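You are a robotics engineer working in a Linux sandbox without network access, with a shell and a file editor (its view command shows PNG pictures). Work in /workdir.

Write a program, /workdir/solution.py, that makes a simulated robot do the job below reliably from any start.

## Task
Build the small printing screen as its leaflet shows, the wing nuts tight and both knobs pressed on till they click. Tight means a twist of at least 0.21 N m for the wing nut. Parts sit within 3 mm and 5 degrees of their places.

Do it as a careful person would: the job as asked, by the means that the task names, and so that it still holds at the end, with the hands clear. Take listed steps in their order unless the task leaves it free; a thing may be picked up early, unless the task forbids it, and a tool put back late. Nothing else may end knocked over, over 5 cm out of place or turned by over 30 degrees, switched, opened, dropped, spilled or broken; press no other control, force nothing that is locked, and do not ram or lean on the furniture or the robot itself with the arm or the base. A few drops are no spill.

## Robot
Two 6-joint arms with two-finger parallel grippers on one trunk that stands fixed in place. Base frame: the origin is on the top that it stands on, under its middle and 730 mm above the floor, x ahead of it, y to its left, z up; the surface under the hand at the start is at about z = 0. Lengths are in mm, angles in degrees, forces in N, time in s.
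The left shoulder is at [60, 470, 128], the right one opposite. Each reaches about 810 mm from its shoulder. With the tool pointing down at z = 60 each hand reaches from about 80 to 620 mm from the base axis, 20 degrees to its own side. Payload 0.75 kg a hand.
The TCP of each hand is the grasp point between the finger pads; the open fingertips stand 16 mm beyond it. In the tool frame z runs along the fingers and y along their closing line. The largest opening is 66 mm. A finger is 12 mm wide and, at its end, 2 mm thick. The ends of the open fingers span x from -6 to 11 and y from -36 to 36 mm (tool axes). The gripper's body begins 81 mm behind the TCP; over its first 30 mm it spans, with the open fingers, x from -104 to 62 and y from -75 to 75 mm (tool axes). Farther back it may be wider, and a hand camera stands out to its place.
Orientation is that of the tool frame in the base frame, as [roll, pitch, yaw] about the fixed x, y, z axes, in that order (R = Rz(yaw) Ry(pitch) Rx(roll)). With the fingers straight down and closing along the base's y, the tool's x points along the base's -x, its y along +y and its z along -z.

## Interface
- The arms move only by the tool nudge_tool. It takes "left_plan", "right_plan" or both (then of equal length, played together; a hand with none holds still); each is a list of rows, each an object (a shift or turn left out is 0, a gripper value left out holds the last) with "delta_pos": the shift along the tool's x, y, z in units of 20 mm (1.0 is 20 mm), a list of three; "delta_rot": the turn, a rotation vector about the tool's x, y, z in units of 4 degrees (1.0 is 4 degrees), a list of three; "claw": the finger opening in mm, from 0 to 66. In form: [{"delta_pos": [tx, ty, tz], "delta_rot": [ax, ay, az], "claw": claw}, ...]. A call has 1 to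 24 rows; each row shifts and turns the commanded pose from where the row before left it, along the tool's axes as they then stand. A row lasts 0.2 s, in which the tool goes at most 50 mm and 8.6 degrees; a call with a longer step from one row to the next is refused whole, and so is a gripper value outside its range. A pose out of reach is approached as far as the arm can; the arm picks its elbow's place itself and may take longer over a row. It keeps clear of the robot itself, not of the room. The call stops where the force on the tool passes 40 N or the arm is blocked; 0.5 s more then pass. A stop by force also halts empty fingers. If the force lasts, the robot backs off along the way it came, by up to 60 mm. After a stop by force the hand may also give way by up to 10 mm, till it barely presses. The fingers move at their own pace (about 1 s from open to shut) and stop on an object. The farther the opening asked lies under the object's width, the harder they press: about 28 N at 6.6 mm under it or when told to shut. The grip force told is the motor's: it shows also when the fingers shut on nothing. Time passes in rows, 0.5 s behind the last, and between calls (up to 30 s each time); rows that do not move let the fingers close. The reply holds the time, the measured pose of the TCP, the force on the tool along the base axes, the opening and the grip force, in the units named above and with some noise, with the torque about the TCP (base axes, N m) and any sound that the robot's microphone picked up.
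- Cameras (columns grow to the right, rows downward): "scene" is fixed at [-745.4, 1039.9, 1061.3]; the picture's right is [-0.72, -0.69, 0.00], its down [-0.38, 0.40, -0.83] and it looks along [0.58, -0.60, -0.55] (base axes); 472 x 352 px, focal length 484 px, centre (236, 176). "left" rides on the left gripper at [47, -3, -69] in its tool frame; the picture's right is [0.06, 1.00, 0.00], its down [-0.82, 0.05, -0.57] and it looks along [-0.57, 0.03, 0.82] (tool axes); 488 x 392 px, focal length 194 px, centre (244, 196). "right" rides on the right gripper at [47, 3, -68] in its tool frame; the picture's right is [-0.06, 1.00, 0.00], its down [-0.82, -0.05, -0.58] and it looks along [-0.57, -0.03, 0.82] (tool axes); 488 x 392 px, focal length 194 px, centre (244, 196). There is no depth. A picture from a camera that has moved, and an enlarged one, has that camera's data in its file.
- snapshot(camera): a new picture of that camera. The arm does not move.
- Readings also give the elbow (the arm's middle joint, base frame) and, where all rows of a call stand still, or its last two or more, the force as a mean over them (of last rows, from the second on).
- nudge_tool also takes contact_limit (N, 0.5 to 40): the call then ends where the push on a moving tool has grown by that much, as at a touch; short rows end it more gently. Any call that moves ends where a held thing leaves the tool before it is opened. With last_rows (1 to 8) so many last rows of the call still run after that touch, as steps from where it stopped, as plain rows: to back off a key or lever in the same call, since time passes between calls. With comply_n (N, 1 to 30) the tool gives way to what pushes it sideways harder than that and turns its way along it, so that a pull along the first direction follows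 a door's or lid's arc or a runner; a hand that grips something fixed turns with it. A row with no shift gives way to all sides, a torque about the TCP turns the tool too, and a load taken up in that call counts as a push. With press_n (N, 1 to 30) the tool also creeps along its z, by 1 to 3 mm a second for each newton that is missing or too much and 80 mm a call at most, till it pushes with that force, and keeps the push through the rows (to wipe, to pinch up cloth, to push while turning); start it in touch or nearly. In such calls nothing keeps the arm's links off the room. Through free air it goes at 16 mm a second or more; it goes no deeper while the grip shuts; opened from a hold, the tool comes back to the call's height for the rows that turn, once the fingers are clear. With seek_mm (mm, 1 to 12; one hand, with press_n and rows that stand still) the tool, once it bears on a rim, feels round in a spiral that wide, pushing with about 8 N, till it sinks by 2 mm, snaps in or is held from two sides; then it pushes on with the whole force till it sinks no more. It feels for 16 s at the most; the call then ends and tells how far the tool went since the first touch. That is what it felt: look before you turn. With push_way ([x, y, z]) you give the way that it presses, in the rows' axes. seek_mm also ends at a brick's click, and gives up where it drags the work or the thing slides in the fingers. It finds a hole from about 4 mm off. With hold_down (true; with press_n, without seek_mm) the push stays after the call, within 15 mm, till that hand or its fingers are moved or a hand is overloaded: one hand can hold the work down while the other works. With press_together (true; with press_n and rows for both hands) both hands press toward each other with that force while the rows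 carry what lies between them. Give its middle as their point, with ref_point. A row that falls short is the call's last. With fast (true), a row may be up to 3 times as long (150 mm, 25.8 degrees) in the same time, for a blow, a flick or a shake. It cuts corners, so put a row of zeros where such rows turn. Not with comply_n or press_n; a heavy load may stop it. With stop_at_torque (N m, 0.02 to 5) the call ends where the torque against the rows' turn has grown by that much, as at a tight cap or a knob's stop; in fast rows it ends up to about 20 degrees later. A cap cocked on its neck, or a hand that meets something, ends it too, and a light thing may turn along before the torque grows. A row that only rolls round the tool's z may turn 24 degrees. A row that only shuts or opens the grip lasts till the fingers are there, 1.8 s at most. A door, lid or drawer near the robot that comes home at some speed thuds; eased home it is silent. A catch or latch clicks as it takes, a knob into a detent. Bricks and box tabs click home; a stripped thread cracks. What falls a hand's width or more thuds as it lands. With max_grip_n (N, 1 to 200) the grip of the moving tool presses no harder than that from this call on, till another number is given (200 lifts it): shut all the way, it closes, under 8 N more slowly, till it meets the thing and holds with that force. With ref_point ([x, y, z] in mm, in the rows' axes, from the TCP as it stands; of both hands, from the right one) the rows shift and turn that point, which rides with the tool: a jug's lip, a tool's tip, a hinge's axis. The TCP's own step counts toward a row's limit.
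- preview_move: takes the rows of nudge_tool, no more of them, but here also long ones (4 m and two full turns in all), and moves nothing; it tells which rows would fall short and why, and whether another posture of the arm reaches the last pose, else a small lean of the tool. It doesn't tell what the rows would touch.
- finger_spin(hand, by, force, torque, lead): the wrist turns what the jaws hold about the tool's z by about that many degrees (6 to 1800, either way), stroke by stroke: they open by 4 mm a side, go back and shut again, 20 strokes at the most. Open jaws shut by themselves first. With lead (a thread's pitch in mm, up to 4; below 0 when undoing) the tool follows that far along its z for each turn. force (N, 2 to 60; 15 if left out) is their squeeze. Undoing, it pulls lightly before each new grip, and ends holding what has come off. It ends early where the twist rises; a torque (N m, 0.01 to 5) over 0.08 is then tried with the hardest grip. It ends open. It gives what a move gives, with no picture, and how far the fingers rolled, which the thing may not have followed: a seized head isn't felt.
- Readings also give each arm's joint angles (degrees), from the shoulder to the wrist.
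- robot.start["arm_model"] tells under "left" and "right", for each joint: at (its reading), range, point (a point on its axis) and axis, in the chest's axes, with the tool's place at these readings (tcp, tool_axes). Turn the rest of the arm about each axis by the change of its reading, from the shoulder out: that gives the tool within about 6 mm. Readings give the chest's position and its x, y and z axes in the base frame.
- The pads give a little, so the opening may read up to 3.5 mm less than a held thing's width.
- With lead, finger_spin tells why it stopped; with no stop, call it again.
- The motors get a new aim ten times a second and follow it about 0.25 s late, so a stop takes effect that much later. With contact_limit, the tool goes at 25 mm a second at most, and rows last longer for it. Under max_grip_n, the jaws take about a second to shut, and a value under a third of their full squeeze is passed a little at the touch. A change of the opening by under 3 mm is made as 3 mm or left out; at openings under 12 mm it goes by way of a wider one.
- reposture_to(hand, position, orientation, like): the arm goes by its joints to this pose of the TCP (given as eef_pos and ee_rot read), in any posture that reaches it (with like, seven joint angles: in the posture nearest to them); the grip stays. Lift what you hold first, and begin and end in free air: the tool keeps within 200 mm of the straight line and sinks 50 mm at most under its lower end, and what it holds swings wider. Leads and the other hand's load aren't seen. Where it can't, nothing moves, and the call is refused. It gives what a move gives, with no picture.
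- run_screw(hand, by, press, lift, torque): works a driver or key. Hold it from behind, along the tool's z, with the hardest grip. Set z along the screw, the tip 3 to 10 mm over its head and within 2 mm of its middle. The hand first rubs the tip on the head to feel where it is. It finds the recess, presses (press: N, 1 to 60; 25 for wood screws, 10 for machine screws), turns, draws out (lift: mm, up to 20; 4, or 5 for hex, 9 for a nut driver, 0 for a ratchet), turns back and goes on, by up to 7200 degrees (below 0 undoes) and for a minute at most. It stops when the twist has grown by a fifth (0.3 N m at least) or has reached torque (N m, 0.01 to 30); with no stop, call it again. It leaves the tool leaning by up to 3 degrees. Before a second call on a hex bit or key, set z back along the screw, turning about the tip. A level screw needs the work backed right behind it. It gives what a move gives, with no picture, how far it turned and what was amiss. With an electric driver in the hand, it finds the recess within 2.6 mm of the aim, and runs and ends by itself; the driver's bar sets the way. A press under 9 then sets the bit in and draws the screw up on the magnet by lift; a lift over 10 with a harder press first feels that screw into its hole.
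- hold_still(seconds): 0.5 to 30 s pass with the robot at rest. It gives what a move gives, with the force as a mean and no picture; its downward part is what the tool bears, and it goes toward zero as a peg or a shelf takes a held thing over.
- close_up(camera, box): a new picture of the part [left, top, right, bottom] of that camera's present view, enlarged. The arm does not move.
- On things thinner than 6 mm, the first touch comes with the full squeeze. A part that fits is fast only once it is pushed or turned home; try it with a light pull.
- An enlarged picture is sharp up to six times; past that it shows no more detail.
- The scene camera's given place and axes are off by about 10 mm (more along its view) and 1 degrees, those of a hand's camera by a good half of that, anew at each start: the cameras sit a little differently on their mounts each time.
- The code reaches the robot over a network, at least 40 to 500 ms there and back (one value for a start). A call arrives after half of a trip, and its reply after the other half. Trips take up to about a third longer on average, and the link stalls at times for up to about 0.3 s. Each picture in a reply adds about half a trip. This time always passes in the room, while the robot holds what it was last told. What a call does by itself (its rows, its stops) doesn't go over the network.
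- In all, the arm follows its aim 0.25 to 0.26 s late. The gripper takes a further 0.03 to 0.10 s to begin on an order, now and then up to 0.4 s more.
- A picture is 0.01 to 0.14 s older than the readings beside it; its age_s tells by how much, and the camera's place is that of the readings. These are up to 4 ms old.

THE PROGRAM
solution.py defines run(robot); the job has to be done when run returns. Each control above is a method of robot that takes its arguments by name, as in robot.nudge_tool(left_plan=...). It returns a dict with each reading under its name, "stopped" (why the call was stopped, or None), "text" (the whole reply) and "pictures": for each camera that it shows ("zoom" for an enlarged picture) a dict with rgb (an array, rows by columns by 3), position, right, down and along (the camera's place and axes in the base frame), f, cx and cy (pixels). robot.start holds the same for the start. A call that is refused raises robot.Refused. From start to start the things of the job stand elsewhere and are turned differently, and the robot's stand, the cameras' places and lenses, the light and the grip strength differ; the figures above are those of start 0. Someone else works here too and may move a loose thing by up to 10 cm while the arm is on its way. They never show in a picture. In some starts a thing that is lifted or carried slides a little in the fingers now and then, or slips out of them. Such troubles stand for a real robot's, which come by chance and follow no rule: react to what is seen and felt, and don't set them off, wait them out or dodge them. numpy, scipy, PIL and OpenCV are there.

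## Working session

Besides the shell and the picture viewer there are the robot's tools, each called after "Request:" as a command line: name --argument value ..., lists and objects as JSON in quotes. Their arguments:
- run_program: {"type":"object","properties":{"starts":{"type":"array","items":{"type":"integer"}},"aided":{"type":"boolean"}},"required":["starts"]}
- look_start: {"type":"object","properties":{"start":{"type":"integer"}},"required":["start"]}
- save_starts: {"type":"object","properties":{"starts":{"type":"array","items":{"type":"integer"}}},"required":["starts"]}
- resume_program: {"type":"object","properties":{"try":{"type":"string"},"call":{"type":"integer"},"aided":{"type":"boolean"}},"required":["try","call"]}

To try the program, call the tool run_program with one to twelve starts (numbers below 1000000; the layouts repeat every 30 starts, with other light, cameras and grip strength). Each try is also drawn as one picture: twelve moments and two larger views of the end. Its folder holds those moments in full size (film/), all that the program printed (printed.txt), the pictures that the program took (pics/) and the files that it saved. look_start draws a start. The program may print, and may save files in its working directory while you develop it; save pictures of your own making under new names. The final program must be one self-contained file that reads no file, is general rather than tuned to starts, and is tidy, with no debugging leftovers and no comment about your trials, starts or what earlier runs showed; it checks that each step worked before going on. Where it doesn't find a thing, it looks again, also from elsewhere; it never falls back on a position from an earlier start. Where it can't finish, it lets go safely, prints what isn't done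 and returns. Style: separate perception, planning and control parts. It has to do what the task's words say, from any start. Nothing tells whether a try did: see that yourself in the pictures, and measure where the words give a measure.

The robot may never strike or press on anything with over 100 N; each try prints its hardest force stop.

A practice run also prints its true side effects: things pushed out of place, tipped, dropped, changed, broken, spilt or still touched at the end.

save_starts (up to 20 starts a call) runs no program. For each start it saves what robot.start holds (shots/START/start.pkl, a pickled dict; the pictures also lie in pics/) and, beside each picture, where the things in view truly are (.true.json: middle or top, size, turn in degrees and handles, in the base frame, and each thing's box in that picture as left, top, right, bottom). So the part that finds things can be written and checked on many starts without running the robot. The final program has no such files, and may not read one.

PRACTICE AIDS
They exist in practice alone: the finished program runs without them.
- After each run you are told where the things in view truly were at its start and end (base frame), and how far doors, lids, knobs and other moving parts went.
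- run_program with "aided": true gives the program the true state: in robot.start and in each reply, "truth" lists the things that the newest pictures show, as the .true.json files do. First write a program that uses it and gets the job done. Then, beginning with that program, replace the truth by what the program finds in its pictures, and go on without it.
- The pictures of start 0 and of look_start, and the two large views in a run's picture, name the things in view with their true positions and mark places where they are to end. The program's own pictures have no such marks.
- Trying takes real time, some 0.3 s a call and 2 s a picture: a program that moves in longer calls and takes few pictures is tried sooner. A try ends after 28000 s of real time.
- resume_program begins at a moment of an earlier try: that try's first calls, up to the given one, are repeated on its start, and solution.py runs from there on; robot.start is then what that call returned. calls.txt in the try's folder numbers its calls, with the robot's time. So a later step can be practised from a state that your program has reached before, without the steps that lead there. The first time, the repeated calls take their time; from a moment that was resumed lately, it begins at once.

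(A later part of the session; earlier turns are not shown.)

```bash
cd /workdir && dev/o.sh 067_start35; dev/n.sh 067_start35 0 99999 170 | grep -v -E "settled|mount" | sed -n 1,150p
```

```text
; 150 l long.; 186 l long.; 232 r short....; 340 !! the panel is not where it was; 429 r short; 460 l short.; 501 r short; 531 l short.; 573 !! a short bar can't be made out on its studs; 650 !! a short bar in the way can't be moved; 727 !! a short bar in the way can't be moved; 802 !! a short bar in the way can't be moved; 877 !! a short bar in the way can't be moved; 954 !! a short bar in the way can't be moved; 1029 !! a short bar in the way can't be moved; 1104 !! a short bar in the way can't be moved
37 calibrated 9 [0.8 0.6 0.4 0.3 0.3 0.4 0.4 0.4 0.4]
71 calibrated 18 [0.8 0.5 0.4 0.4 0.3 0.4 0.5 0.4 0.5 0.7 0.4 0.4 0.3 0.2 0.7 0.3 0.4 0.3]
145 panel again [0.92, 0.89, 0.87, 0.87, 0.85] [-0.9 -0.3 0.1 0.2 0.1 -0.1]
145 strip 272.0 [0.65] 0.65 long bar [472.5 38.3 1.1] 0.5
145 strip 270.0 [0.68] 0.68 long bar [376 255.4 0.8] 0.68
145 strip 212.0 [0.35, 0.56] 0.56 short bar [319.2 -114.6 2.1] 1.05
145 strip 216.0 [0.47, 0.63] 0.63 short bar [425.3 -214.4 1.3] 1.35
145 spots 0.65[586 -392] 0.64[366 -414] 0.59[302 380] 0.59[230 382] 0.59[304 440] 0.59[232 442] 0.56[346 -318] 0.50[560 -248] 0.49[496 -442] 0.46[252 -270] 0.20[226 106] 
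145 survey [249.4 77.6] 178.75 wall -582.0 long bar[472 38 11] long bar[376 255 11] short bar[319 -115 18] short bar[425 -215 17] knob[586 -392 15] knob[366 -414 15] wash
150 transfer left long bar [376 255.5 10.8] tilt 0.68 -> 1 [251.3 163.6 2] 0.0 cost 2.92 leans 180.0 179.32
154 check long bar 0.96 275 [0.5 0.4 -0.5 0.1 -0.1 0]
158 at grip [1.8 1.9 2.2 -0.2 -0.2 0.2]
159 gripped 26.9 26.7 [1.5 2.2 2.2 -0.2 -0.1 0.1]
161 hold 0.94 435 [0.2 0 0 0.3 -0.1 -0.6]
167 panel 0.86 142 [1.3 -0.1 0.3 -0.4 0 -0]
167 hold 0.92 428 [0.1 -0.1 0.4 0 -0.2 -0]
167 pins 2 0.91 333 [-0.1 -0.2 0.9 0 0 0]
176 offset [0 0 0] landed [-0.8 1.3 -0.1]
176 hold 0.96 432 [-0.2 0 -0.4 -0 -0.2 0.1]
176 on pins [-5.4 -4] 0.62
179 slid [0.5 0.1 3.6 -0.1 0.1 -0]
180 slid [1.5 -1.6 0.8 -0.2 0.1 -0.3]
181 ends 0.94 [-0.1 -0.6] [-0.3 2.6]
186 panel 0.89 219 [1.1 0.1 0.9 -0 -0 -0]
186 check long bar 0.97 263 [0.3 0 -0.3 -0.1 -0.1 0.1]
186 sits True [0.3 0 -0.3 -0.1 -0.1 0.1]
186 transfer left long bar [472.4 38.2 11.1] tilt 0.5 -> 0 [249.5 -5.8 2.9] 0.05 cost 11.92 leans 168.0 167.68
192 check long bar 0.96 295 [1 0.9 -0.8 -0.3 0.2 -0.2]
196 at grip [-0.2 0.2 0.8 -0.3 -0.5 -0.2]
197 gripped 26.9 27.3 [-0.1 0.4 0.8 -0.4 -0.6 -0.2]
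199 hold 0.91 457 [0.3 -0.1 0.1 0.4 0 0.2]
205 panel 0.71 135 [0.9 -0.7 0.1 -0.1 0.1 -0.2]
205 hold 0.84 460 [0.6 0.1 0.3 -0.2 -0.2 -0.1]
205 pins 2 0.93 283 [0.2 0.2 0.8 0 -0 0.1]
217 offset [0 0 0] landed [-1.7 1.2 -0.2]
217 hold 0.9 458 [-0.4 -0 -0.4 0 0.3 -0.1]
217 on pins [-6.5 -4] 1.01
220 slid [-0.6 -0.7 3.5 0 0.1 -0.1]
221 slid [0.5 0 2 -0.2 -0.1 0]
222 ends 0.93 [-0.1 -0.4] [0.6 -4]
226 panel 0.88 189 [0.4 0.3 -0.1 0.1 0.2 0.1]
226 check long bar 0.95 290 [-1.6 -0 1.1 -0 -0.3 0]
226 sits True [-1.6 -0 1.1 -0 -0.3 0]
232 transfer right short bar [319.5 -114.7 18.1] tilt 1.05 -> 1 [369.4 73 1.4] 0.28 cost 14.28 leans 158.0 158.83
236 check short bar 0.84 304 [-0.3 0.4 -1.5 -0.3 -0.8 0.1]
240 at grip [1.1 0.2 1 -0.1 -0.3 -0.2]
241 gripped 26.9 26.4 [1.4 0.3 1.3 -0.1 -0.4 -0.4]
243 hold 0.85 556 [0 0.6 0.9 -0.3 -0.4 0.3]
249 panel 0.54 91 [-0.8 2.2 1.6 -0 -0.7 0.1]
249 hold 0.81 560 [-0.3 -0.3 0.1 0.1 -0.1 -0.1]
249 pins 2 0.61 334 [-0.4 -1.8 -1.4 0 0 0.2]
257 offset [0 0 0] landed [-0.4 -0.1 -0]
257 hold 0.83 561 [0.1 0 -0.1 -0.1 -0.2 -0]
257 on pins [-1.6 -2.5] 0.6
260 hold 0.83 560 [-0.1 -0 -0 -0 -0.1 0]
260 pressed on [-1.7 -2.6] 6.7
269 panel 0.62 91 [0.1 -0.2 1.9 0 -0.4 0]
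269 hold 0.82 560 [0.1 0 0 0 -0.1 -0.1]
269 pins 2 0.86 350 [-0.3 -2.1 -1.4 0 0 -0.1]
285 offset [0.7 -0 -0.1] landed [1.1 0.2 0]
285 hold 0.81 560 [-0 -0 -0 0.1 0.1 0]
285 on pins [-1.7 -2.8] 0.34
288 hold 0.82 559 [0 0 -0 -0 0.2 -0]
288 pressed on [-1.9 -2.9] 6.3
297 panel 0.64 86 [-9.8 1.7 -7.4 -0.1 0.1 0.2]
297 hold 0.8 560 [-0.1 -0 0.1 0.1 -0.1 -0]
297 pins 2 0.44 64 [-0.9 1 0.4 -0 -0 0.3]
309 offset [-1.1 -0 0.2] landed [-4.3 0.8 0.5]
309 hold 0.76 562 [-0.1 -0.1 -0.2 0.1 -0.3 0.1]
309 on pins [7.4 8.4] 0.22
318 panel 0.51 89 [-0.2 -0.3 1.5 -0.3 -0.4 0.1]
318 hold 0.82 558 [0 0 0 -0 -0.1 -0.1]
318 pins 2 0.09 391 [0.9 -2.5 0.2 0 0 -0.9]
328 offset [-0.5 -0 -0.1] landed [-0.5 0.3 0]
328 hold 0.77 555 [0.1 -0 -0 0.1 0.9 0]
328 on pins [-2.7 -1.1] 0.19
331 hold 0.77 558 [-0 -0 -0 0 0 0]
331 pressed on [-2.8 -1.1] 4.9
340 panel 0.42 94 [0.4 -0.5 1 -0.6 -0.3 -0.3]
340 SETBACK the panel is not where it was
347 hold 0.86 557 [-0.1 0.3 -0.1 -0 0 0.1]
351 put 1 [-1.3 1 0.4 -0 -0.1 0.1] tilt 0.37
429 panel again [0.85, 0.74, 0.74, 0.78, 0.83] [9.4 -2.7 -1.4 0.3 0.2 -0.1]
429 strip 212.0 [0.59] 0.59 short bar [320.5 -115.5 0.7] 0.92
429 strip 216.0 [0.67] 0.67 short bar [425.3 -214.5 0.9] 0.47
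429 spots 0.65[588 -394] 0.64[364 -414] 0.60[232 442] 0.59[232 384] 0.58[306 442] 0.58[304 382] 0.53[346 -318] 0.50[560 -246] 0.48[252 -270] 0.48[496 -442] 0.14[562 -522]
429 survey [252.1 76.7] 178.96 wall -582.0 short bar[320 -115 17] short bar[425 -215 17] knob[588 -394 15] knob[364 -414 15] washer[232 442 18] washer[232 384 18] washer[
429 transfer right short bar [320.5 -115.2 16.7] tilt 0.92 -> None [250 50 2] 0.0 cost 7.55 leans 180.0 179.08
434 check short bar 0.89 292 [-0.6 0.3 -0.2 1 0 0]
438 at grip [-0.7 -0.1 0.4 -0.1 0.1 -0.2]
439 gripped 26.9 26.7 [-0.9 -0 0.5 -0.2 0 -0.3]
441 hold 0.83 555 [-0.1 0.6 0.5 0.1 -0.3 0.4]
448 hold 0.84 553 [0 -0 -0.1 -0.1 0 -0]
452 put 1 [0.7 -1 -0.4 -0.3 0.2 -0.3] tilt 0.31
460 transfer left short bar [249.4 51 18] tilt 0.0 -> 1 [368.1 74.6 2] 0.0 cost 3.12 leans 180.0 180.0
464 check short bar 0.88 282 [1.2 0.5 0.8 0.5 0.1 0.1]
468 at grip [0.4 -1.2 0.4 0.1 -0.1 0.2]
469 gripped 26.9 26.7 [0.6 -1.7 0.7 -0.1 -0.2 0.2]
471 hold 0.85 577 [0.5 -0 0.2 0.2 -0 -0.2]
477 panel 0.83 105 [1.1 0.7 1.3 0.1 0 0]
477 hold 0.77 571 [-0.4 -0.2 0.2 0 0 -0.1]
477 pins 2 0.92 356 [-0.4 -0.6 -0.2 0 0 -0.2]
487 offset [0 0 0] landed [0.8 -0.2 0.2]
487 hold 0.83 571 [0 0 -0.1 -0.1 0 -0]
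487 on pins [-5 -5.8] 0.35
490 slid [-2.2 -0.6 0.2 0.1 -0 -0.1]
491 ends 0.84 [-1 -0.6] [0.8 -1.1]
495 panel 0.86 171 [-0 -0.1 0.7 -0.1 0.2 -0.5]
495 check short bar 0.88 283 [0 0.9 0.2 0.1 -0 -0]
495 sits True [0 0.9 0.2 0.1 -0 -0]
501 transfer right short bar [425.4 -214.6 16.9] tilt 0.47 -> None [230 50 2] 0.0 cost 25.0 leans 180.0 179.53
505 check short bar 0.85 294 [-0.5 0.2 -0.7 -0.3 -0.2 0.1]
509 at grip [-0.3 0 -0.8 -0.2 0.3 0]
510 gripped 26.9 26.8 [-0.2 0.2 -0.2 -0.1 0.2 0]
512 hold 0.8 556 [-0.3 0.5 0.3 0.2 -0.2 0.2]
519 hold 0.79 559 [0.1 0.1 0 -0.3 -0.1 -0]
523 put 1 [2 -1 -0 -0.2 0 -0] tilt 0.16
531 transfer left short bar [228.3 51.3 18] tilt 0.0 -> 0 [138.1 79.4 3.2] 0.26 cost 20.68 leans 158.0 157.9
535 check short bar 0.86 296 [1.7 0.7 0.4 -0 -0.2 0.2]
539 at grip [-0.2 1.3 0.9 -0.3 -0.1 -0.1]
540 gripped 26.9 27.5 [0 0.7 1.9 -0.5 -0.1 0]
542 hold 0.84 576 [0.5 0 -0.3 0.3 0.3 0.5]
548 panel 0.82 109 [-0.3 0.5 0.8 -0.3 -0.3 0.2]
548 hold 0.88 578 [-0.1 -0 -0 -0 0.1 -0.1]
548 pins 2 0.91 367 [0.1 -0 0.5 0 0 0.1]
556 offset [0 0 0] landed [-1.9 -0.6 -0.2]
556 hold 0.88 584 [-0.3 -0.1 0.2 0 -0.4 -0.1]
556 on pins [-6.2 -4] 0.43
559 slid [1.5 0.6 0.3 0.5 -0.1 0.2]
560 ends 0.88 [0.4 10.7] [-3.8 0.9]
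562 slid [-1.1 -1.9 7.5 -2 0.1 -0.2]
564 slid [-0.3 -3.9 9.8 -2.1 0.2 -0.3]
565 slid [2.6 -1.1 10.5 -2.7 0.5 -0.5]
566 ends 0.9 [17.6 18.4] [-2.8 -6.2]
568 slid [-0.1 1 6.4 -2.1 0.8 -0.5]
570 slid [-0.4 -3.1 14.3 -3.2 0.4 -0.7]
572 slid [1.4 1.4 9.6 -2.7 0.5 -0.4]
573 ends 0.45 [3.6 13.7] [-3.3 1.6]
573 SETBACK a short bar can't be made out on its studs
650 panel again [0.81, 0.75, 0.8, 0.76, 0.71] [0 3.5 -2 0.4 0.6 0.9]
650 strip 210.0 [0.53, 0.15, 0.17, 0.24] 0.53 short bar [110.7 84 24.4] 131.88
650 spots 0.64[586 -390] 0.62[364 -410] 0.60[302 440] 0.59[230 440] 0.58[302 378] 0.57[228 378] 0.54[346 -318] 0.49[250 -272] 0.47[558 -246] 0.45[494 -440] 0.14[222 104] 
650 survey [247.2 75] 179.54 wall -584.0 short bar[99 84 14] knob[586 -390 15] knob[364 -410 15] washer[302 440 18] washer[230 440 18] washer[302 378 18] washer[228 378 1
650 SETBACK a short bar in the way can't be moved
727 panel again [0.81, 0.77, 0.76, 0.81, 0.75] [1.5 0.1 0.3 -0.1 -0.1 -0.1]
727 strip 212.0 [0.45, 0.08, 0.2, 0.24] 0.45 short bar [111.3 83.3 25.4] 131.51
727 spots 0.65[586 -392] 0.64[366 -414] 0.59[304 440] 0.59[230 382] 0.58[302 380] 0.58[232 442] 0.55[346 -318] 0.50[496 -442] 0.48[560 -248] 0.48[250 -272] 0.18[224 104] 
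727 survey [248.7 75.1] 179.48 wall -582.0 short bar[99 83 15] knob[586 -392 15] knob[366 -414 15] washer[304 440 18] washer[230 382 18] washer[302 380 18] washer[232 442
727 SETBACK a short bar in the way can't be moved
802 panel again [0.77, 0.72, 0.76, 0.72, 0.79] [0.1 -0.1 0.3 -0.2 0.1 0]
```

```bash
cd /workdir && sed -n '/^555 /,/^575 /p' runs/067_start35/replies.txt | cut -c1-330; python3 dev/ks.py 067_start35 555 575
```

```text
555 nudge l t=666.0 n=5  p=[133.4, 107.7, 38.2] F=[-0.6, 0.3, 2.2] M=[0.2, 0.02, -0.06] gap=26.9 27.1 
# settled 1 0.72 [ 0.  -0.  -0.3  0.3  0.5 -0.3]
556 nudge l t=667.1 n=2  p=[132.9, 110.1, 30.0] F=[-0.2, 3.8, 0.3] M=[-0.22, -0.06, -0.03] gap=26.9 27.3 
# offset [0. 0. 0.] landed [-1.9 -0.6 -0.2]
# hold 0.88 584 [-0.3 -0.1  0.2  0.  -0.4 -0.1]
# on pins [-6.2 -4. ] 0.43
559 nudge l t=669.4 n=3  p=[130.3, 108.7, 30.2] F=[3.2, -3.9, -2.4] M=[0.16, 0.09, -0.05] gap=26.9 27.2 
# slid [ 1.5  0.6  0.3  0.5 -0.1  0.2]
560 nudge l t=670.6 n=2  p=[128.4, 107.9, 30.7] F=[0.6, -5.2, -1.8] M=[0.19, 0.07, -0.02] gap=43.0 0.1 
# ends 0.88 [ 0.4 10.7] [-3.8  0.9]
562 nudge l t=672.9 n=4  p=[128.7, 106.8, 29.3] F=[-0.9, 4.3, 0.3] M=[-0.17, -0.04, 0.09] gap=43.0 0.1 
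# slid [-1.1 -1.9  7.5 -2.   0.1 -0.2]
563 nudge l t=674.1 n=2  p=[129.0, 106.8, 29.7] F=[-0.5, 2.7, -0.3] M=[-0.13, -0.13, -0.04] gap=26.9 27.4 
564 nudge l t=675.3 n=3  p=[129.4, 103.6, 41.9] F=[2.8, -4.8, -3.2] M=[0.01, 0.03, -0.03] gap=26.9 27.0 
# slid [-0.3 -3.9  9.8 -2.1  0.2 -0.3]
565 nudge l t=676.8 n=4  p=[127.7, 102.3, 42.3] F=[0.7, -0.4, 0.7] M=[0.17, 0.02, -0.08] gap=26.9 27.1 
# slid [ 2.6 -1.1 10.5 -2.7  0.5 -0.5]
566 nudge l t=678.0 n=2  p=[127.6, 102.5, 42.2] F=[-0.5, 2.2, -1.6] M=[-0.22, -0.03, 0.05] gap=43.0 0.0 
# ends 0.9 [17.6 18.4] [-2.8 -6.2]
568 nudge l t=680.1 n=3  p=[126.2, 103.4, 44.8] F=[1.6, -5.3, -1.4] M=[0.21, 0.05, -0.09] gap=43.0 0.1 
# slid [-0.1  1.   6.4 -2.1  0.8 -0.5]
569 nudge l t=681.5 n=2  p=[126.1, 103.4, 44.7] F=[1.2, -4.7, 0.0] M=[0.08, 0.04, -0.03] gap=26.9 27.0 
570 nudge l t=682.7 n=3  p=[125.5, 101.6, 60.7] F=[0.2, -4.8, -3.0] M=[0.04, 0.01, -0.05] gap=26.9 26.7 
# slid [-0.4 -3.1 14.3 -3.2  0.4 -0.7]
572 nudge l t=684.5 n=5  p=[122.8, 110.5, 56.3] F=[1.0, -0.4, 0.9] M=[-0.02, -0.01, 0.02] gap=26.9 27.0 
# slid [ 1.4  1.4  9.6 -2.7  0.5 -0.4]
573 nudge l t=685.7 n=2  p=[122.6, 110.8, 56.0] F=[0.1, -0.6, 0.1] M=[-0.05, 0.02, 0.04] gap=43.0 0.0 
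# ends 0.45 [ 3.6 13.7] [-3.3  1.6]
# SETBACK a short bar can't be made out on its studs 
575 nudge l t=687.8 n=2  p=[121.6, 111.2, 55.7] F=[-0.3, 0.8, 1.4] M=[0.03, 0.0, 0.02] gap=54.9 0.0 
4
```

View /workdir/pics/m.png

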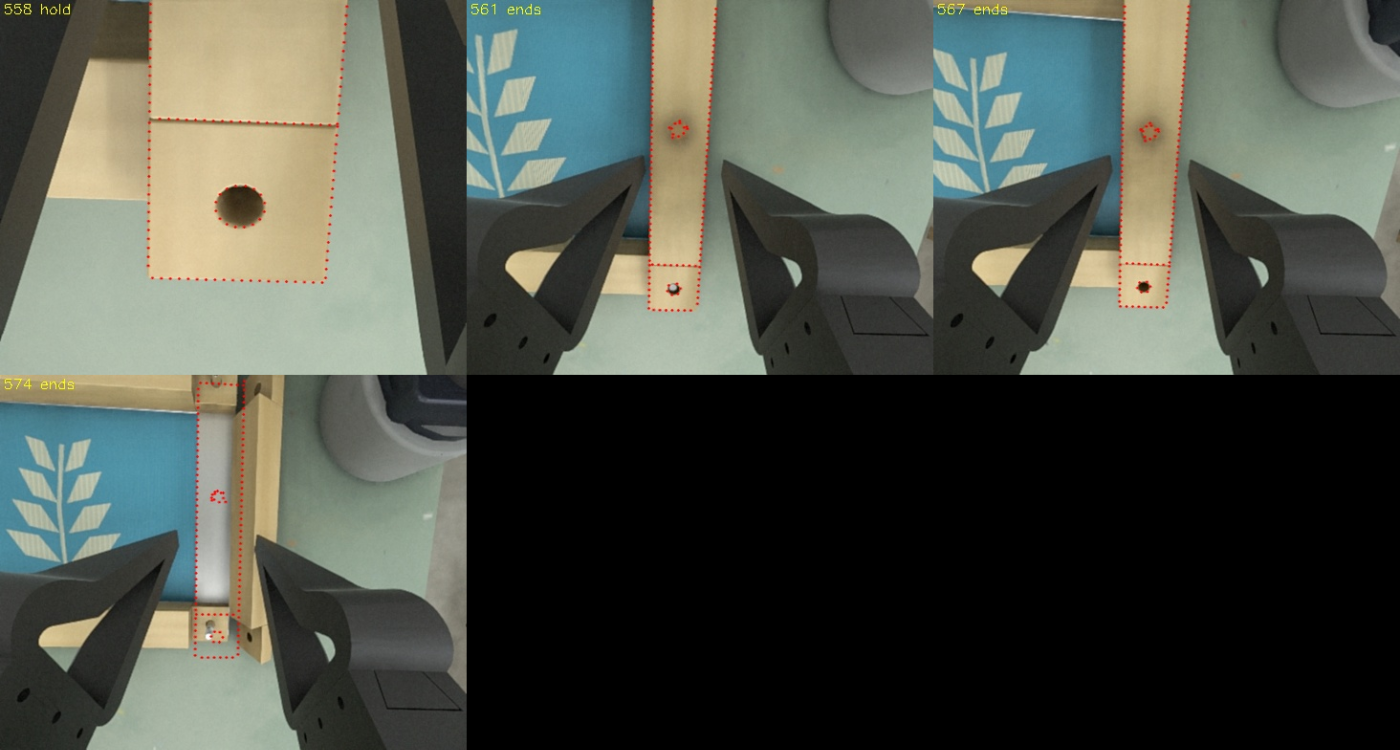

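```bash
cd /workdir && cat dev/rp.py dev/wrap.py; ls runs/067_start35 | grep -v jpg
```

```text
from dv import *
import sol, functools, os
exec(open('/workdir/dev/wrap.py').read().split('def checkpoint')[0]+'''
def restored(data): return _build(_pk.loads(_zl.decompress(data)))''',sol.__dict__)
def folder(run): return sorted(glob.glob(f'/workdir/runs/{run}*'))[0]
@functools.lru_cache(None)
def calls(run):
    L=pickle.load(open(folder(run)+'/calls.pkl','rb')); out={}; n=None
    refused=[int(l.split()[0]) for l in open(folder(run)+'/replies.txt') if 'REFUSED' in l[:40]]
    first=[l.split() for l in open(folder(run)+'/replies.txt') if l[0].isdigit()][0]
    n=int(first[0])-1-[k for k,c in enumerate(L) if c[0] not in('snapshot','close_up','preview_move')][0]
    for c in L:
        n+=1
        while n in refused: n+=1
        out[n]=c
    return out
def job_at(run,n):
    cks=sorted(glob.glob(folder(run)+'/ck_*.bin')); ok=[c for c in cks if int(c.split('ck_')[1][:4])<=n]
    return sol.restored(open((ok or cks[:1])[-1],'rb').read())
def pic(run,n,job=None):
    job=job or job_at(run,n); C=calls(run); name,kw,_=C[n]; side=kw['camera']; arm=job.hands[side].arm
    k=max(m for m in C if m<n and side+'_finger_gap' in C[m][2]); arm.take(C[k][2])
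    fs=sorted((f for f in glob.glob(folder(run)+'/pics/*.png') if not os.path.basename(f).startswith('000_')),key=lambda f:int(os.path.basename(f).split('_')[0]))
    ns=[m for m in C if C[m][0] in('snapshot','close_up')]; f=fs[ns.index(n)-len(ns)]
    return arm.picture_of(load(f))
def kept(run,n,name): return pickle.load(open(folder(run)+f'/k_{n:04d}_{name}.pkl','rb'))
def kept_list(run,name): return sorted(int(f.split('/k_')[1][:4]) for f in glob.glob(folder(run)+f'/k_*_{name}.pkl'))
import pickle as _pk, traceback as _tb, io as _io, base64 as _b64, zlib as _zl
class _Proxy:
    def __init__(s,r): s._r=r; s.start=r.start; s.Refused=r.Refused; s.log=[]; s.f=open('replies.txt','w'); s.n=globals().get('CALL0',0); s.truth={}; s.clock=0
    def __getattr__(s,name):
        fn=getattr(s._r,name)
        def call(**kw):
            try: r=fn(**kw)
            except s._r.Refused as e:
                s.n+=1; s.f.write(f"{s.n} {name} REFUSED {e}\n"); raise
            s.n+=1; s.log.append((name,kw,{k:v for k,v in r.items() if k!='pictures'})); s.clock=r.get('clock') or getattr(s,'clock',0)
            if name not in('snapshot','close_up','preview_move'):
                keep=[l for l in r['text'].split('\n') if not any(l.startswith(p) for p in ('left_','right_','chest','clock'))]
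                side='left' if 'left_plan' in kw or kw.get('hand')=='left' else 'right'
                s.f.write(f"{s.n} {name[:5]} {side[0]} t={r.get('clock')} n={len(kw.get(side+'_plan',[]))} { {k:v for k,v in kw.items() if 'plan' not in k and k not in ('like','hand')} or ''} p={r.get(side+'_eef_pos')} F={r.get(side+'_contact_force')} M={r.get(side+'_moment')} gap={r.get(side+'_finger_gap')} {r.get(side+'_finger_force')} {[l[:300] for l in keep if 'allow a turn' not in l and not l.startswith('truth')] or ''}\n"); s.f.flush()
            return r
        return call
class _P(_pk.Pickler):
    def persistent_id(s,o):
        if isinstance(o,_Proxy): return 'robot'
        if isinstance(o,Kind): return 'kind:'+o.name
        if isinstance(o,type) and globals().get(o.__name__) is o and o.__module__==Kind.__module__: return 'class:'+o.__name__
class _U(_pk.Unpickler):
    def persistent_load(s,k):
        if k=='robot': return globals().get('PROXY')
        if k.startswith('kind:'): return [x for x in LEAFLET_ORDER if x.name==k[5:]][0]
        return globals()[k[6:]]
def _plain(o):
    if isinstance(o,_Proxy): return ('@robot',)
    if isinstance(o,Kind): return ('@kind',o.name)
    if id(o) in _memo: return ('@ref',id(o))
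    if type(o).__name__ in globals() and hasattr(o,'__dict__') and not isinstance(o,np.ndarray):
        _memo.add(id(o)); return ('@obj',type(o).__name__,id(o),{k:_plain(v) for k,v in o.__dict__.items()})
    if isinstance(o,dict): return {k:_plain(v) for k,v in o.items() if k not in('truth','text','arm_model')}
    if isinstance(o,list): return [_plain(v) for v in o]
    if isinstance(o,tuple) and any(hasattr(v,'__dict__') and not isinstance(v,np.ndarray) for v in o): return ('@tuple',[_plain(v) for v in o])
    if isinstance(o,np.ndarray) and o.size>50000 and o.dtype==np.float32: return np.round(o).astype(np.int16)
    return o
def _build(o):
    if isinstance(o,tuple) and o and isinstance(o[0],str):
        if o[0]=='@robot': return globals().get('PROXY')
        if o[0]=='@kind': return [x for x in LEAFLET_ORDER if x.name==o[1]][0]
        if o[0]=='@tuple': return tuple(_build(v) for v in o[1])
        if o[0]=='@ref': return _objs[o[1]]
        if o[0]=='@obj':
            x=object.__new__(globals()[o[1]]); _objs[o[2]]=x; x.__dict__.update({k:_build(v) for k,v in o[3].items()}); return x
    if isinstance(o,dict): return {k:_build(v) for k,v in o.items()}
    if isinstance(o,list): return [_build(v) for v in o]
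    return o
_objs={}
def checkpoint(job,name=''):
    globals()['_memo']=set()
    try: open(f'ck_{PROXY.n:04d}_{name}.bin','wb').write(_zl.compress(_pk.dumps(_plain(job))))
    except Exception as e: note('CKFAIL',repr(e)[:100])
def restored(data=None):
    return _build(_pk.loads(_zl.decompress(data or _b64.b64decode(STATE))))
def note(*a):
    np.set_printoptions(precision=1,suppress=True,linewidth=200)
    PROXY.f.write('# '+' '.join(str(round(float(x),2)) if isinstance(x,(float,np.floating)) else str(x) for x in a)+'\n'); PROXY.f.flush()
def keep(name,picture,*items):
    img=(255*(picture.rgb[...,::-1]/255.)**.8).astype(np.uint8)
    for j,(m,T) in enumerate(items):
        X,al,w=edge_samples(picture,m,T,(),150)
        for p in picture.project(apply(T,X)): cv2.circle(img,tuple(int(round((v-.5)*16)) for v in p),12,[(0,0,255),(255,0,255),(0,255,255),(255,80,0)][j%4],-1,cv2.LINE_AA,4)
    cv2.putText(img,f'{PROXY.n} {name}',(3,14),0,.5,(0,255,255)); cv2.imwrite(f'k_{PROXY.n:04d}_{name}.jpg',img)
    _pk.dump((picture.camera,picture.tool if hasattr(picture,'tool') else None,[T for m,T in items]),open(f'k_{PROXY.n:04d}_{name}.pkl','wb'))
_run=globals().get('run')
def run(robot):
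    P=_Proxy(robot); globals()['PROXY']=P
    try: _run(P)
    except Exception: print(_tb.format_exc()[-700:]); P.f.write(_tb.format_exc())
    finally: _pk.dump(P.log,open('calls.pkl','wb'))
calls.pkl
calls.txt
ck_0146_longbar.bin
ck_0188_longbar.bin
ck_0228_shortbar.bin
ck_0430_shortbar.bin
ck_0456_shortbar.bin
ck_0497_shortbar.bin
ck_0527_shortbar.bin
ck_0651_shortbar.bin
ck_0728_shortbar.bin
ck_0803_shortbar.bin
ck_0878_shortbar.bin
ck_0955_shortbar.bin
ck_1030_shortbar.bin
ck_1105_shortbar.bin
film
film.png
k_0155_check.pkl
k_0163_hold.pkl
k_0168_panel.pkl
k_0171_hold.pkl
k_0171_pins.pkl
k_0171_pinsb.pkl
k_0178_hold.pkl
k_0182_ends.pkl
k_0187_panel.pkl
k_0188_check.pkl
k_0193_check.pkl
k_0201_hold.pkl
k_0206_panel.pkl
k_0209_hold.pkl
k_0209_pins.pkl
k_0209_pinsb.pkl
k_0219_hold.pkl
k_0223_ends.pkl
k_0227_panel.pkl
k_0228_check.pkl
k_0237_check.pkl
k_0245_hold.pkl
k_0250_panel.pkl
k_0253_hold.pkl
k_0253_pins.pkl
k_0253_pinsb.pkl
k_0259_hold.pkl
k_0262_hold.pkl
k_0270_panel.pkl
k_0273_hold.pkl
k_0273_pins.pkl
k_0273_pinsb.pkl
k_0287_hold.pkl
k_0290_hold.pkl
k_0298_panel.pkl
k_0301_hold.pkl
k_0301_pins.pkl
k_0301_pinsb.pkl
k_0311_hold.pkl
k_0319_panel.pkl
k_0322_hold.pkl
k_0322_pins.pkl
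k_0322_pinsb.pkl
k_0330_hold.pkl
k_0333_hold.pkl
k_0341_panel.pkl
k_0349_hold.pkl
k_0435_check.pkl
k_0443_hold.pkl
k_0450_hold.pkl
k_0465_check.pkl
k_0473_hold.pkl
k_0478_panel.pkl
k_0481_hold.pkl
k_0481_pins.pkl
k_0481_pinsb.pkl
k_0489_hold.pkl
k_0492_ends.pkl
k_0496_panel.pkl
k_0497_check.pkl
k_0506_check.pkl
k_0514_hold.pkl
k_0521_hold.pkl
k_0536_check.pkl
k_0544_hold.pkl
k_0549_panel.pkl
k_0552_hold.pkl
k_0552_pins.pkl
k_0552_pinsb.pkl
k_0558_hold.pkl
k_0561_ends.pkl
k_0567_ends.pkl
k_0574_ends.pkl
pics
printed.txt
replies.txt
solution.py
```

```bash
cd /workdir && python3 dev/build.py lib >/dev/null; cd dev && cat > t30.py <<'E'
from rp import *
run='067_start35'
C=calls(run); job=job_at(run,540); arm=job.hands['left'].arm
np.set_printoptions(precision=1,suppress=True,linewidth=200)
print('offsets',arm.calibration.errors[:6])
# follow the command from last reposture
n0=max(n for n in C if n<556 and C[n][0]=='reposture_to' and C[n][1]['hand']=='left')
kw=C[n0][1]; cmd=sol.pose(sol.Rotation.from_euler('xyz',kw['orientation'],degrees=True).as_matrix(),kw['position'])
for n in range(n0+1,576):
    name,kw,r=C[n]
    if name!='nudge_tool' or 'left_plan' not in kw: continue
    for row in kw['left_plan']:
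        cmd=cmd@sol.pose(sol.rot_of(4*np.array(row.get('delta_rot',[0,0,0.]))),20*np.array(row.get('delta_pos',[0,0,0.])))
    arm.take(r); qc=sol.solve_joints('left',cmd)
    print(n,'q',arm.q,'cmd-q',qc-arm.q,'cmd-read',sol.pose_error(cmd,arm.read), r['left_joint angles'][2], r['stopped'])
E
python3 t30.py
```

```text
offsets [ 1.2 -0.1  0.4 -3.4 -1.6  0.8]
548 q [ -74.2   12.3  110.7   -9.6   38.5 -153.5] cmd-q [-0.  -0.3 -0.   0.  -0.6 -0.2] cmd-read [ 0.9 -2.1  2.9 -0.9 -0.2  0.3] 0.0 None
554 q [ -75.8    0.8  128.3  -10.9   28.8 -152.7] cmd-q [-0.  -1.3 -0.  -0.3 -0.3  0.2] cmd-read [ 0.2 -2.9  9.2 -1.8 -0.3 -0.1] 0.0 None
555 q [ -75.7    3.1  128.7  -11.3   28.1 -152.3] cmd-q [ 0.2 -0.2 -0.3  0.1  0.3 -0.1] cmd-read [ 1.6 -1.2  2.5 -0.3 -0.1  0.2] 0.0 None
556 q [ -75.6    4.4  128.7  -11.4   28.3 -151.9] cmd-q [-0.1  0.  -0.7  0.4  0.3 -0.6] cmd-read [ 0.9 -3.3  2.6 -0.4 -0.1  0.2] 0.0 None
559 q [ -76.3    4.3  128.8  -10.7   27.7 -153.4] cmd-q [-0.3 -1.3  0.  -0.7 -0.5  0.3] cmd-read [-1.7 -4.   9.1 -1.9 -0.2 -0. ] 0.0 None
560 q [ -76.4    4.3  128.8  -11.7   27.7 -152.8] cmd-q [-0.2 -1.3  0.   0.3 -0.4 -0.2] cmd-read [ 0.2 -3.2  8.6 -1.6 -0.7 -0.2] 0.0 None
562 q [ -76.8    5.   127.8   -9.6   28.8 -155.1] cmd-q [-0.3  1.1 -1.9  2.4  1.8 -2.5] cmd-read [ 2.2 -4.  -0.2  1.4 -0.5  0.2] 0.0 None
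563 q [ -76.7    5.   127.7   -9.8   29.1 -154.9] cmd-q [-0.4  1.1 -1.7  2.6  1.5 -2.7] cmd-read [ 1.9 -4.  -0.6  1.2 -0.7  0.2] 0.0 None
564 q [ -76.6    3.   127.8  -10.4   28.8 -154. ] cmd-q [-0.5  0.1 -1.3  2.6  1.3 -2.8] cmd-read [ 1.6 -3.7  4.4  0.4 -0.8  0.3] 0.0 None
565 q [ -76.6    3.   128.   -11.8   28.3 -152.7] cmd-q [-1.5  1.6 -2.2  4.8  1.8 -5.8] cmd-read [-1.6 -5.3 -2.6  1.9 -1.   0.6] 0.0 None
566 q [ -76.8    3.   128.   -11.    28.3 -153.6] cmd-q [-1.3  1.6 -2.2  4.   1.8 -4.9] cmd-read [-1.5 -5.5 -2.5  1.9 -0.7  0.5] 0.0 None
568 q [ -76.     1.7  129.9  -16.3   25.9 -147.4] cmd-q [-1.2  1.2 -1.6  5.3  1.2 -5.9] cmd-read [-0.1 -3.7 -2.1  1.5 -1.2  0.5] 0.0 None
569 q [ -76.2    1.7  130.   -15.7   25.5 -147.8] cmd-q [-1.   1.2 -1.7  4.7  1.5 -5.5] cmd-read [-0.  -3.7 -2.   1.7 -0.8  0.7] 0.0 None
570 q [ -75.7   -1.1  130.8  -18.9   25.  -144.7] cmd-q [-1.   0.9 -1.9  5.7  1.4 -6.4] cmd-read [ 1.4 -4.6  0.6  1.5 -1.   0.7] 0.0 None
572 q [ -75.9   -1.9  132.7  -19.1   24.2 -144.7] cmd-q [-1.5  1.9 -2.   6.4  1.8 -7.3] cmd-read [-1.6 -3.2 -5.5  2.7 -0.9  0.5] 0.0 None
573 q [ -76.    -1.9  132.7  -18.7   24.2 -145.2] cmd-q [-1.4  1.9 -2.   6.   1.8 -6.9] cmd-read [-1.4 -3.5 -5.2  2.6 -0.8  0.5] 0.0 None
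575 q [ -76.3   -2.   132.8  -18.1   24.2 -146. ] cmd-q [-1.2  1.9 -2.1  5.4  1.8 -6.1] cmd-read [-0.4 -3.9 -4.9  2.4 -0.7  0.5] 0.0 None
```

```bash
cd /workdir && python3 dev/ks.py 067_start35 249 302
```

```text
16
```

View /workdir/pics/m.png

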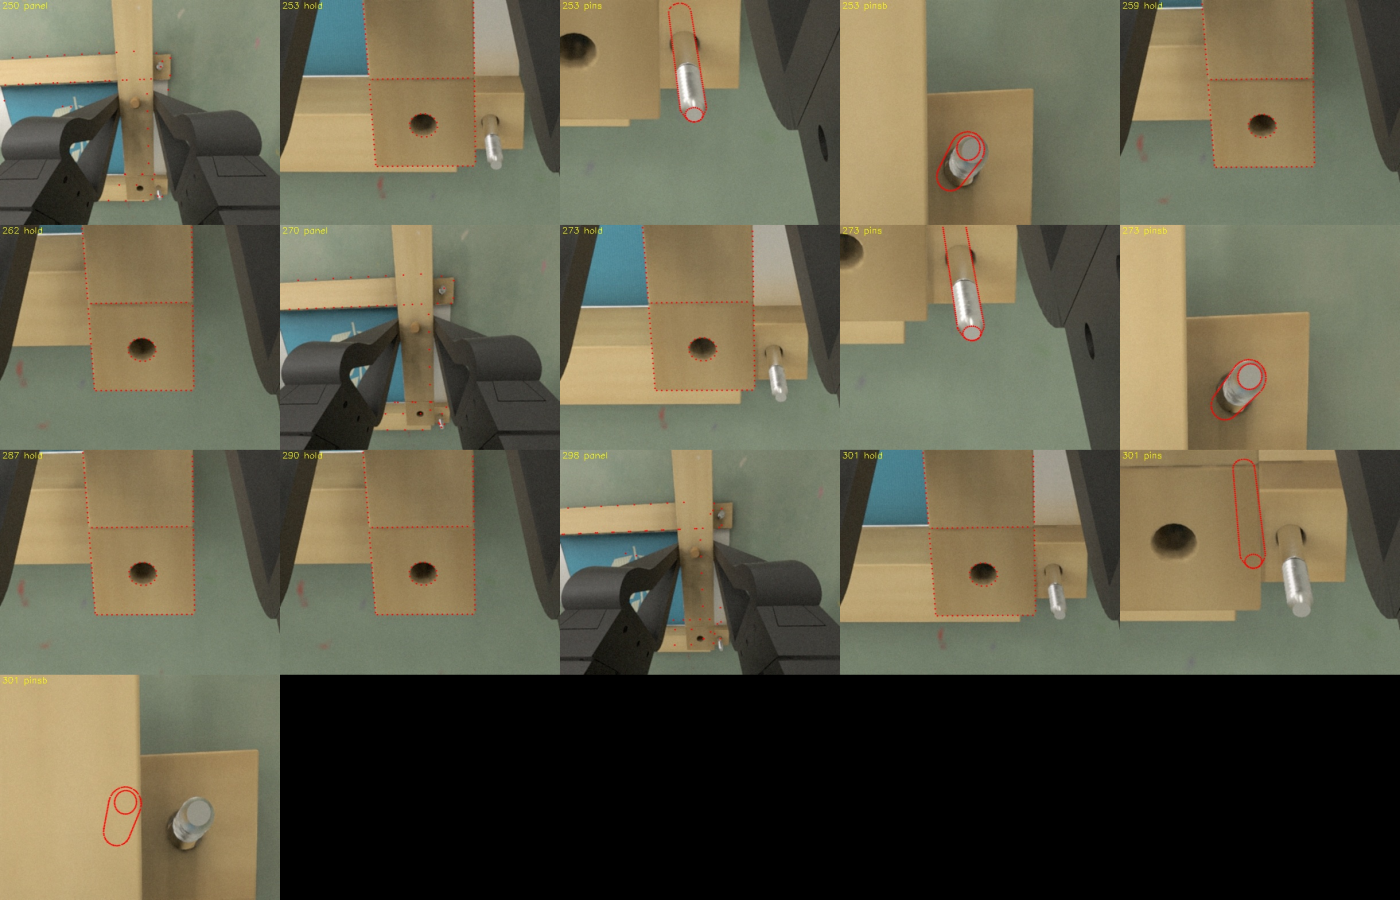

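```bash
cd /workdir && cat src/a_geometry.py | sed -n 85,176p; for s in 30 31 33 37 38 47 57; do echo "== $s"; dev/o.sh 067_start$s; done
```

```text
def heading(v):
    return float(np.degrees(np.arctan2(v[1], v[0])))


def yaw_of(T):
    return heading(T[:3, 0])


def levelled(T, z=None):
    return flat_pose(T[0, 3], T[1, 3], yaw_of(T), T[2, 3] if z is None else z)


def tilt_of(T):
    return float(np.degrees(np.arccos(np.clip(T[2, 2], -1, 1))))


def wrap(a, period=360.0):
    return (a + period / 2) % period - period / 2


def norm(v):
    return float(np.linalg.norm(v))


def unit(v):
    return v / (np.linalg.norm(v, axis=-1, keepdims=True) + 1e-12)


def tool_pose(p, yaw, lean=0.0):
    """Fingers down, camera looking toward `yaw`; a positive lean lowers the camera's side."""
    return pose(rot_z(yaw) @ rot_y(180.0 - lean), p)


SHOULDER = {"left": np.array([60.0, 470.0, 128.0]), "right": np.array([60.0, -470.0, 128.0])}
UPPER_ARM, ELBOW_OFFSET, FOREARM, HAND = 305.85, 11.227, 300.0, 199.8
JOINT_LOW = np.array([-170.0, -98.0, 24.0, -170.0, 7.0, -171.0])
JOINT_HIGH = np.array([170.0, 66.0, 170.0, 170.0, 122.0, 171.0])
JOINT_SIGN = {"left": np.array([-1, 1, 1, -1, 1, -1]), "right": np.ones(6)}


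def chain(side, q):
    """The tool's pose, and a point and the axis of each joint."""
    base = rot_z(q[0])
    shoulder = SHOULDER[side]
    elbow = shoulder + base @ rot_y(q[1] + ELBOW_OFFSET)[:, 2] * UPPER_ARM
    fore = base @ rot_y(q[1] + q[2])
    wrist = elbow + fore[:, 2] * FOREARM
    bent = fore @ rot_z(q[3]) @ rot_y(q[4])
    points = np.array([shoulder, shoulder, elbow, wrist, wrist, wrist])
    axes = np.array([base[:, 2], base[:, 1], base[:, 1], fore[:, 2], bent[:, 1], bent[:, 2]])
    return pose(bent @ rot_z(q[5]), wrist + bent[:, 2] * HAND), points, axes


def forward(side, q):
    return chain(side, q)[0]


def solve_joints(side, T):
    """The elbow-up joint angles for a tool pose, or None beyond the arm's length."""
    w = T[:3, 3] - T[:3, 2] * HAND - SHOULDER[side]
    cosine = (w @ w - UPPER_ARM ** 2 - FOREARM ** 2) / (2 * UPPER_ARM * FOREARM)
    if abs(cosine) > 1:
        return None
    bend = np.arccos(cosine)
    upper = np.arctan2(np.hypot(w[0], w[1]), w[2]) - np.arctan2(
        FOREARM * np.sin(bend), UPPER_ARM + FOREARM * cosine)
    q = [heading(w), np.degrees(upper) - ELBOW_OFFSET, np.degrees(bend) + ELBOW_OFFSET]
    M = (rot_z(q[0]) @ rot_y(q[1] + q[2])).T @ T[:3, :3]
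    return np.array(q + [heading(M[:, 2]), tilt_of(M), heading((-M[2, 0], M[2, 1]))])


def within_limits(q, margin=0.0):
    return q is not None and bool(np.all(q > JOINT_LOW + margin) and np.all(q < JOINT_HIGH - margin))


def jacobian(side, q):
    """Shift (mm) and turn (degrees) of the tool for each degree of each joint."""
    T, points, axes = chain(side, q)
    return np.vstack([np.radians(np.cross(axes, T[:3, 3] - points)).T, axes.T])


def gravity_load(side, q):
    """About the torque (N m) that the arm's weight puts on each joint."""
    T, points, axes = chain(side, q)
    masses = ((0.3 * points[1] + 0.7 * points[2], 0.8, 2), ((points[2] + points[3]) / 2, 0.85, 3),
              (points[3] + 85 * T[:3, 2], 0.8, 6))
    load = np.zeros(6)
    for centre, mass, joints in masses:
        arm = centre - points[:joints]
        load[:joints] += 9.81e-3 * mass * (arm[:, 0] * axes[:joints, 1] - arm[:, 1] * axes[:joints, 0])
    return load
== 30
; 152 l long.; 192 l long..; 256 r short.; 297 l short; 325 l short.; 382 l washer.; 412 l washer.; 441 l washer.; 474 !! a washer does not sit right; 554 r washer; 583 r washer.; 614 l washer; 642 r washer.; 690 r wing; 716 r wing; 742 r wing; 770 r wing; 796 r wing.; 950 r wing.; 1101 r wing; 1135 l wing.; 1286 r wing; 1317 l wing.; 1482 r knob.; 1518 r knob; 1551 l knob.
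== 31
; 150 l long..; 218 l long; 250 r long.; 287 r short.; 337 l short.; 377 shift; 410 l washer.; 448 l washer.; 490 l washer.; 522 l washer; 558 r washer.; 602 r wing; 628 r wing; 655 r wing; 684 r wing; 711 r wing.; 883 r wing.; 1035 r wing; 1068 l wing.; 1222 r wing; 1252 l wing.; 1426 r knob.; 1472 r knob.
== 33
; 150 l long.; 187 l long.; 230 l short.; 278 r short..............; 622 !! a short bar did not go on; 713 r short.............; 1066 !! the panel is not where it was; 1159 shift; 1183 r short; 1213 l short.; 1265 l washer.; 1292 l washer.; 1324 l washer; 1356 r washer...; 1442 !! the hand fell short of a pose; 1541 l washer..; 1624 r washer.; 1667 r wing; 1697 r wing; 1724 r wing; 1751 r wing; 1777 r wing...; 1996 r wing.; 2179 r wing; 2213 l wing.; 2366 r wing; 2396 l wing.; 2553 r knob.; 2597 !! a knob does not sit right; 2677 r knob; 2681 !! a knob is not where it was; 2757 r knob..; 2820 r knob; 2826 !! a knob is not where it was; 2908 r knob; 2939 r knob; 2965 r knob.
== 37
; 154 l long.; 188 !! no long bar is in sight and within reach; 264 !! no long bar is in sight and within reach; 344 l long.; 387 r short..; 446 r short...; 531 shift; 567 l washer.; 595 l washer.; 629 l washer.; 661 l washer; 688 l washer; 713 l washer; 740 r washer..; 798 r wing; 824 r wing; 850 r wing; 876 r wing; 902 r wing; 929 r wing; 956 r wing.; 1116 r wing.; 1269 r wing; 1301 l wing.; 1460 r wing; 1490 l wing; 1505 !! a wing nut sits askew in the fingers; 1609 l wing.; 1760 r knob.; 1791 r knob.
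== 38
; 154 l long.; 191 l long; 223 r long....; 318 r short.; 356 r short; 362 !! a short bar is not where it was; 446 r short...; 542 l washer.; 572 l washer; 597 !! the hand fell short of a pose; 706 l washer.; 739 shift; 756 l washer; 783 l washer.; 807 l washer; 839 r washer..; 903 r wing; 929 r wing; 955 r wing; 983 r wing; 1011 r wing.; 1177 r wing.; 1339 r wing; 1371 l wing.; 1534 r wing; 1564 l wing..; 1758 r knob.; 1801 r knob..
== 47
; 154 l long..; 216 r long.......; 346 r short.; 383 r short.; 424 shift; 460 l washer.; 488 l washer.; 517 l washer; 542 l washer; 555 !! stopped in row 3 (left hand): the held thing left the; 643 l washer.; 711 l washer; 747 r washer.; 774 r wing; 805 r wing; 831 r wing; 857 r wing; 884 r wing.; 1040 r wing.; 1200 r wing; 1232 l wing.; 1381 r wing; 1411 l wing.; 1558 r knob.; 1593 r knob.
== 57
; 152 l long.; 190 l long; 198 !! the hand fell short of a pose; 278 l long; 308 r long..; 366 r short.; 413 l short...; 526 l washer; 542 !! a move would fall short; 640 l washer.; 674 l washer; 700 l washer; 726 !! the hand fell short of a pose; 824 l washer.; 854 l washer; 888 r washer.; 958 l washer; 985 r washer..; 1032 r wing; 1059 r wing; 1086 r wing; 1091 !! a wing nut is not where it was; 1175 r wing; 1203 r wing; 1231 r wing.; 1408 r wing.; 1584 r wing; 1617 l wing.; 1765 r wing; 1798 l wing..; 1988 r knob.; 2029 r knob.
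```

```bash
cd /workdir && dev/n.sh 067_start33 270 700 120 | grep -v -E "settled|hold|panel 0" | head -70; python3 dev/ks.py 067_start33 285 360
```

```text
272 check short bar 0.89 295 [-0.1 -0.4 -0.4 -0.1 -0.4 0.1]
272 sits True [-0.1 -0.4 -0.4 -0.1 -0.4 0.1]
278 transfer right short bar [372.2 -485.5 18.3] tilt 0.89 -> 1 [156.2 41.2 3.2] 0.55 cost 19.41 leans 158.0 158.53
282 check short bar 0.88 298 [0.2 0.3 -0.7 0.3 0.1 -0.1]
287 at grip [0.4 -0.8 1.1 -0.2 -0.4 0.4]
288 gripped 26.8 33.0 [0.8 -1.2 1.5 -0.3 -0.5 0.4]
298 pins 2 0.81 254 [0.5 -0.3 -0.3 -0 -0 -0.1]
315 offset [0 0 0] landed [0.3 -0.4 -0]
315 on pins [0.2 -0.5] 0.29
324 pins 2 0.72 250 [0.6 -0.3 -0.3 0 -0 0.1]
334 offset [-0.5 -0 0] landed [-1.5 0 0.2]
334 on pins [0.1 -0.9] 0.32
343 pins 2 0.2 363 [-0.1 -1.5 -0.3 -0 0 0]
354 offset [1.2 0.1 0.1] landed [-2.3 1.4 -0.3]
354 on pins [7.2 7.2] 0.73
363 pins 2 0.66 70 [0.4 1.4 0.1 -0 -0 -0.1]
375 offset [1.6 0.2 -0.1] landed [1.8 1 0]
375 on pins [1.2 -1] 0.25
384 pins 2 0.77 295 [-0.3 -2.2 -1.8 0 -0 -0.1]
394 offset [1.2 -0.5 -0.1] landed [1.5 -1.1 0.1]
394 on pins [-0.1 -0.8] 0.59
403 pins 2 0.83 183 [0.1 -2.2 -0.9 0 -0 -0.1]
411 offset [-2.5 -0.2 -0.2] landed [-3.3 0.3 -0.3]
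411 on pins [0.4 -0.7] 0.21
420 pins 2 0.79 244 [-0.1 -2.2 -1.6 0 -0 -0.1]
428 offset [-0.6 -1 0.2] landed [-0.8 -1.3 0.2]
428 on pins [0.1 -0.3] 0.34
437 pins 2 0.0 0 [0 0 0 0 0 0]
447 offset [2.7 -0.1 -0] landed [1 0.4 0]
447 on pins [6.9 6.1] 0.35
456 pins 1 0.0 0 [0 0 0 0 0 0]
468 offset [-0.3 0.1 -1] landed [-1.1 1.3 -0.9]
468 on pins [-0.7 9.3] 3.18
477 pins 2 0.42 468 [-2.6 -2 -0.3 0 0 -0.2]
492 offset [3.3 -0 0.1] landed [3.7 -0.8 0]
492 on pins [2.4 -2.8] 0.91
495 pressed on [2.4 -2.9] 7.7
504 pins 2 0.0 0 [0 0 0 0 0 0]
524 offset [3.3 -0 0.1] landed [2.3 -0.7 0.3]
524 on pins [1.8 0.8] 0.23
534 pins 1 0.44 51 [1.7 -1.1 -0.1 -0 0 -0.1]
548 offset [3.6 -0 0.5] landed [3.7 0.4 0.7]
548 on pins [-2.5 -2.5] 0.48
551 pressed on [-2.4 -2.4] 7.4
554 slid [1.3 0.1 0.7 0 -0.2 0.1]
555 ends 0.89 [15.5 15.3] [-4.8 -1.2]
557 slid [0.1 -0.6 0.2 -0 0.2 -0.1]
559 slid [0.5 -1.1 -0.3 -0.3 -0 -0.2]
560 slid [1.9 0 1.2 0.3 -0.5 0.1]
561 ends 0.89 [15.6 15.3] [-3.8 -4.9]
563 slid [0.9 0.2 2.6 0.2 -0.3 0.1]
565 slid [0.7 0.5 1.2 0.1 -0.1 -0]
566 slid [5 -2.1 0.2 0 -0.1 -0.1]
567 ends 0.86 [15.6 14.9] [-1.4 1.8]
569 slid [-0.2 0.8 2.6 0.2 -0.1 0.2]
571 slid [0.4 -0.1 -0.8 -0 -0.1 -0.1]
572 slid [2.2 -0.1 0.6 0 -0.2 0]
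573 ends 0.88 [15.6 15.4] [-2.9 -5.1]
575 slid [-1.2 -0.2 2.8 0.2 0.1 -0.1]
577 slid [-0.9 -0.4 2.2 0.2 0.1 -0]
585 pins 1 0.12 177 [-0.1 -0.4 -0 0 -0 0]
592 offset [1.7 0.6 0.6] landed [1.7 0.3 0.6]
592 on pins [-5.7 4.3] 2.31
602 pins 2 0.0 0 [0 0 0 0 0 0]
619 offset [1.7 1.4 0.1] landed [-1.9 2.7 0.5]
619 on pins [-0.6 9.5] 3.21
622 SETBACK a short bar did not go on
635 put 1 [0.5 1.3 0.2 0.1 0.1 0.2] tilt 0.71
16
```

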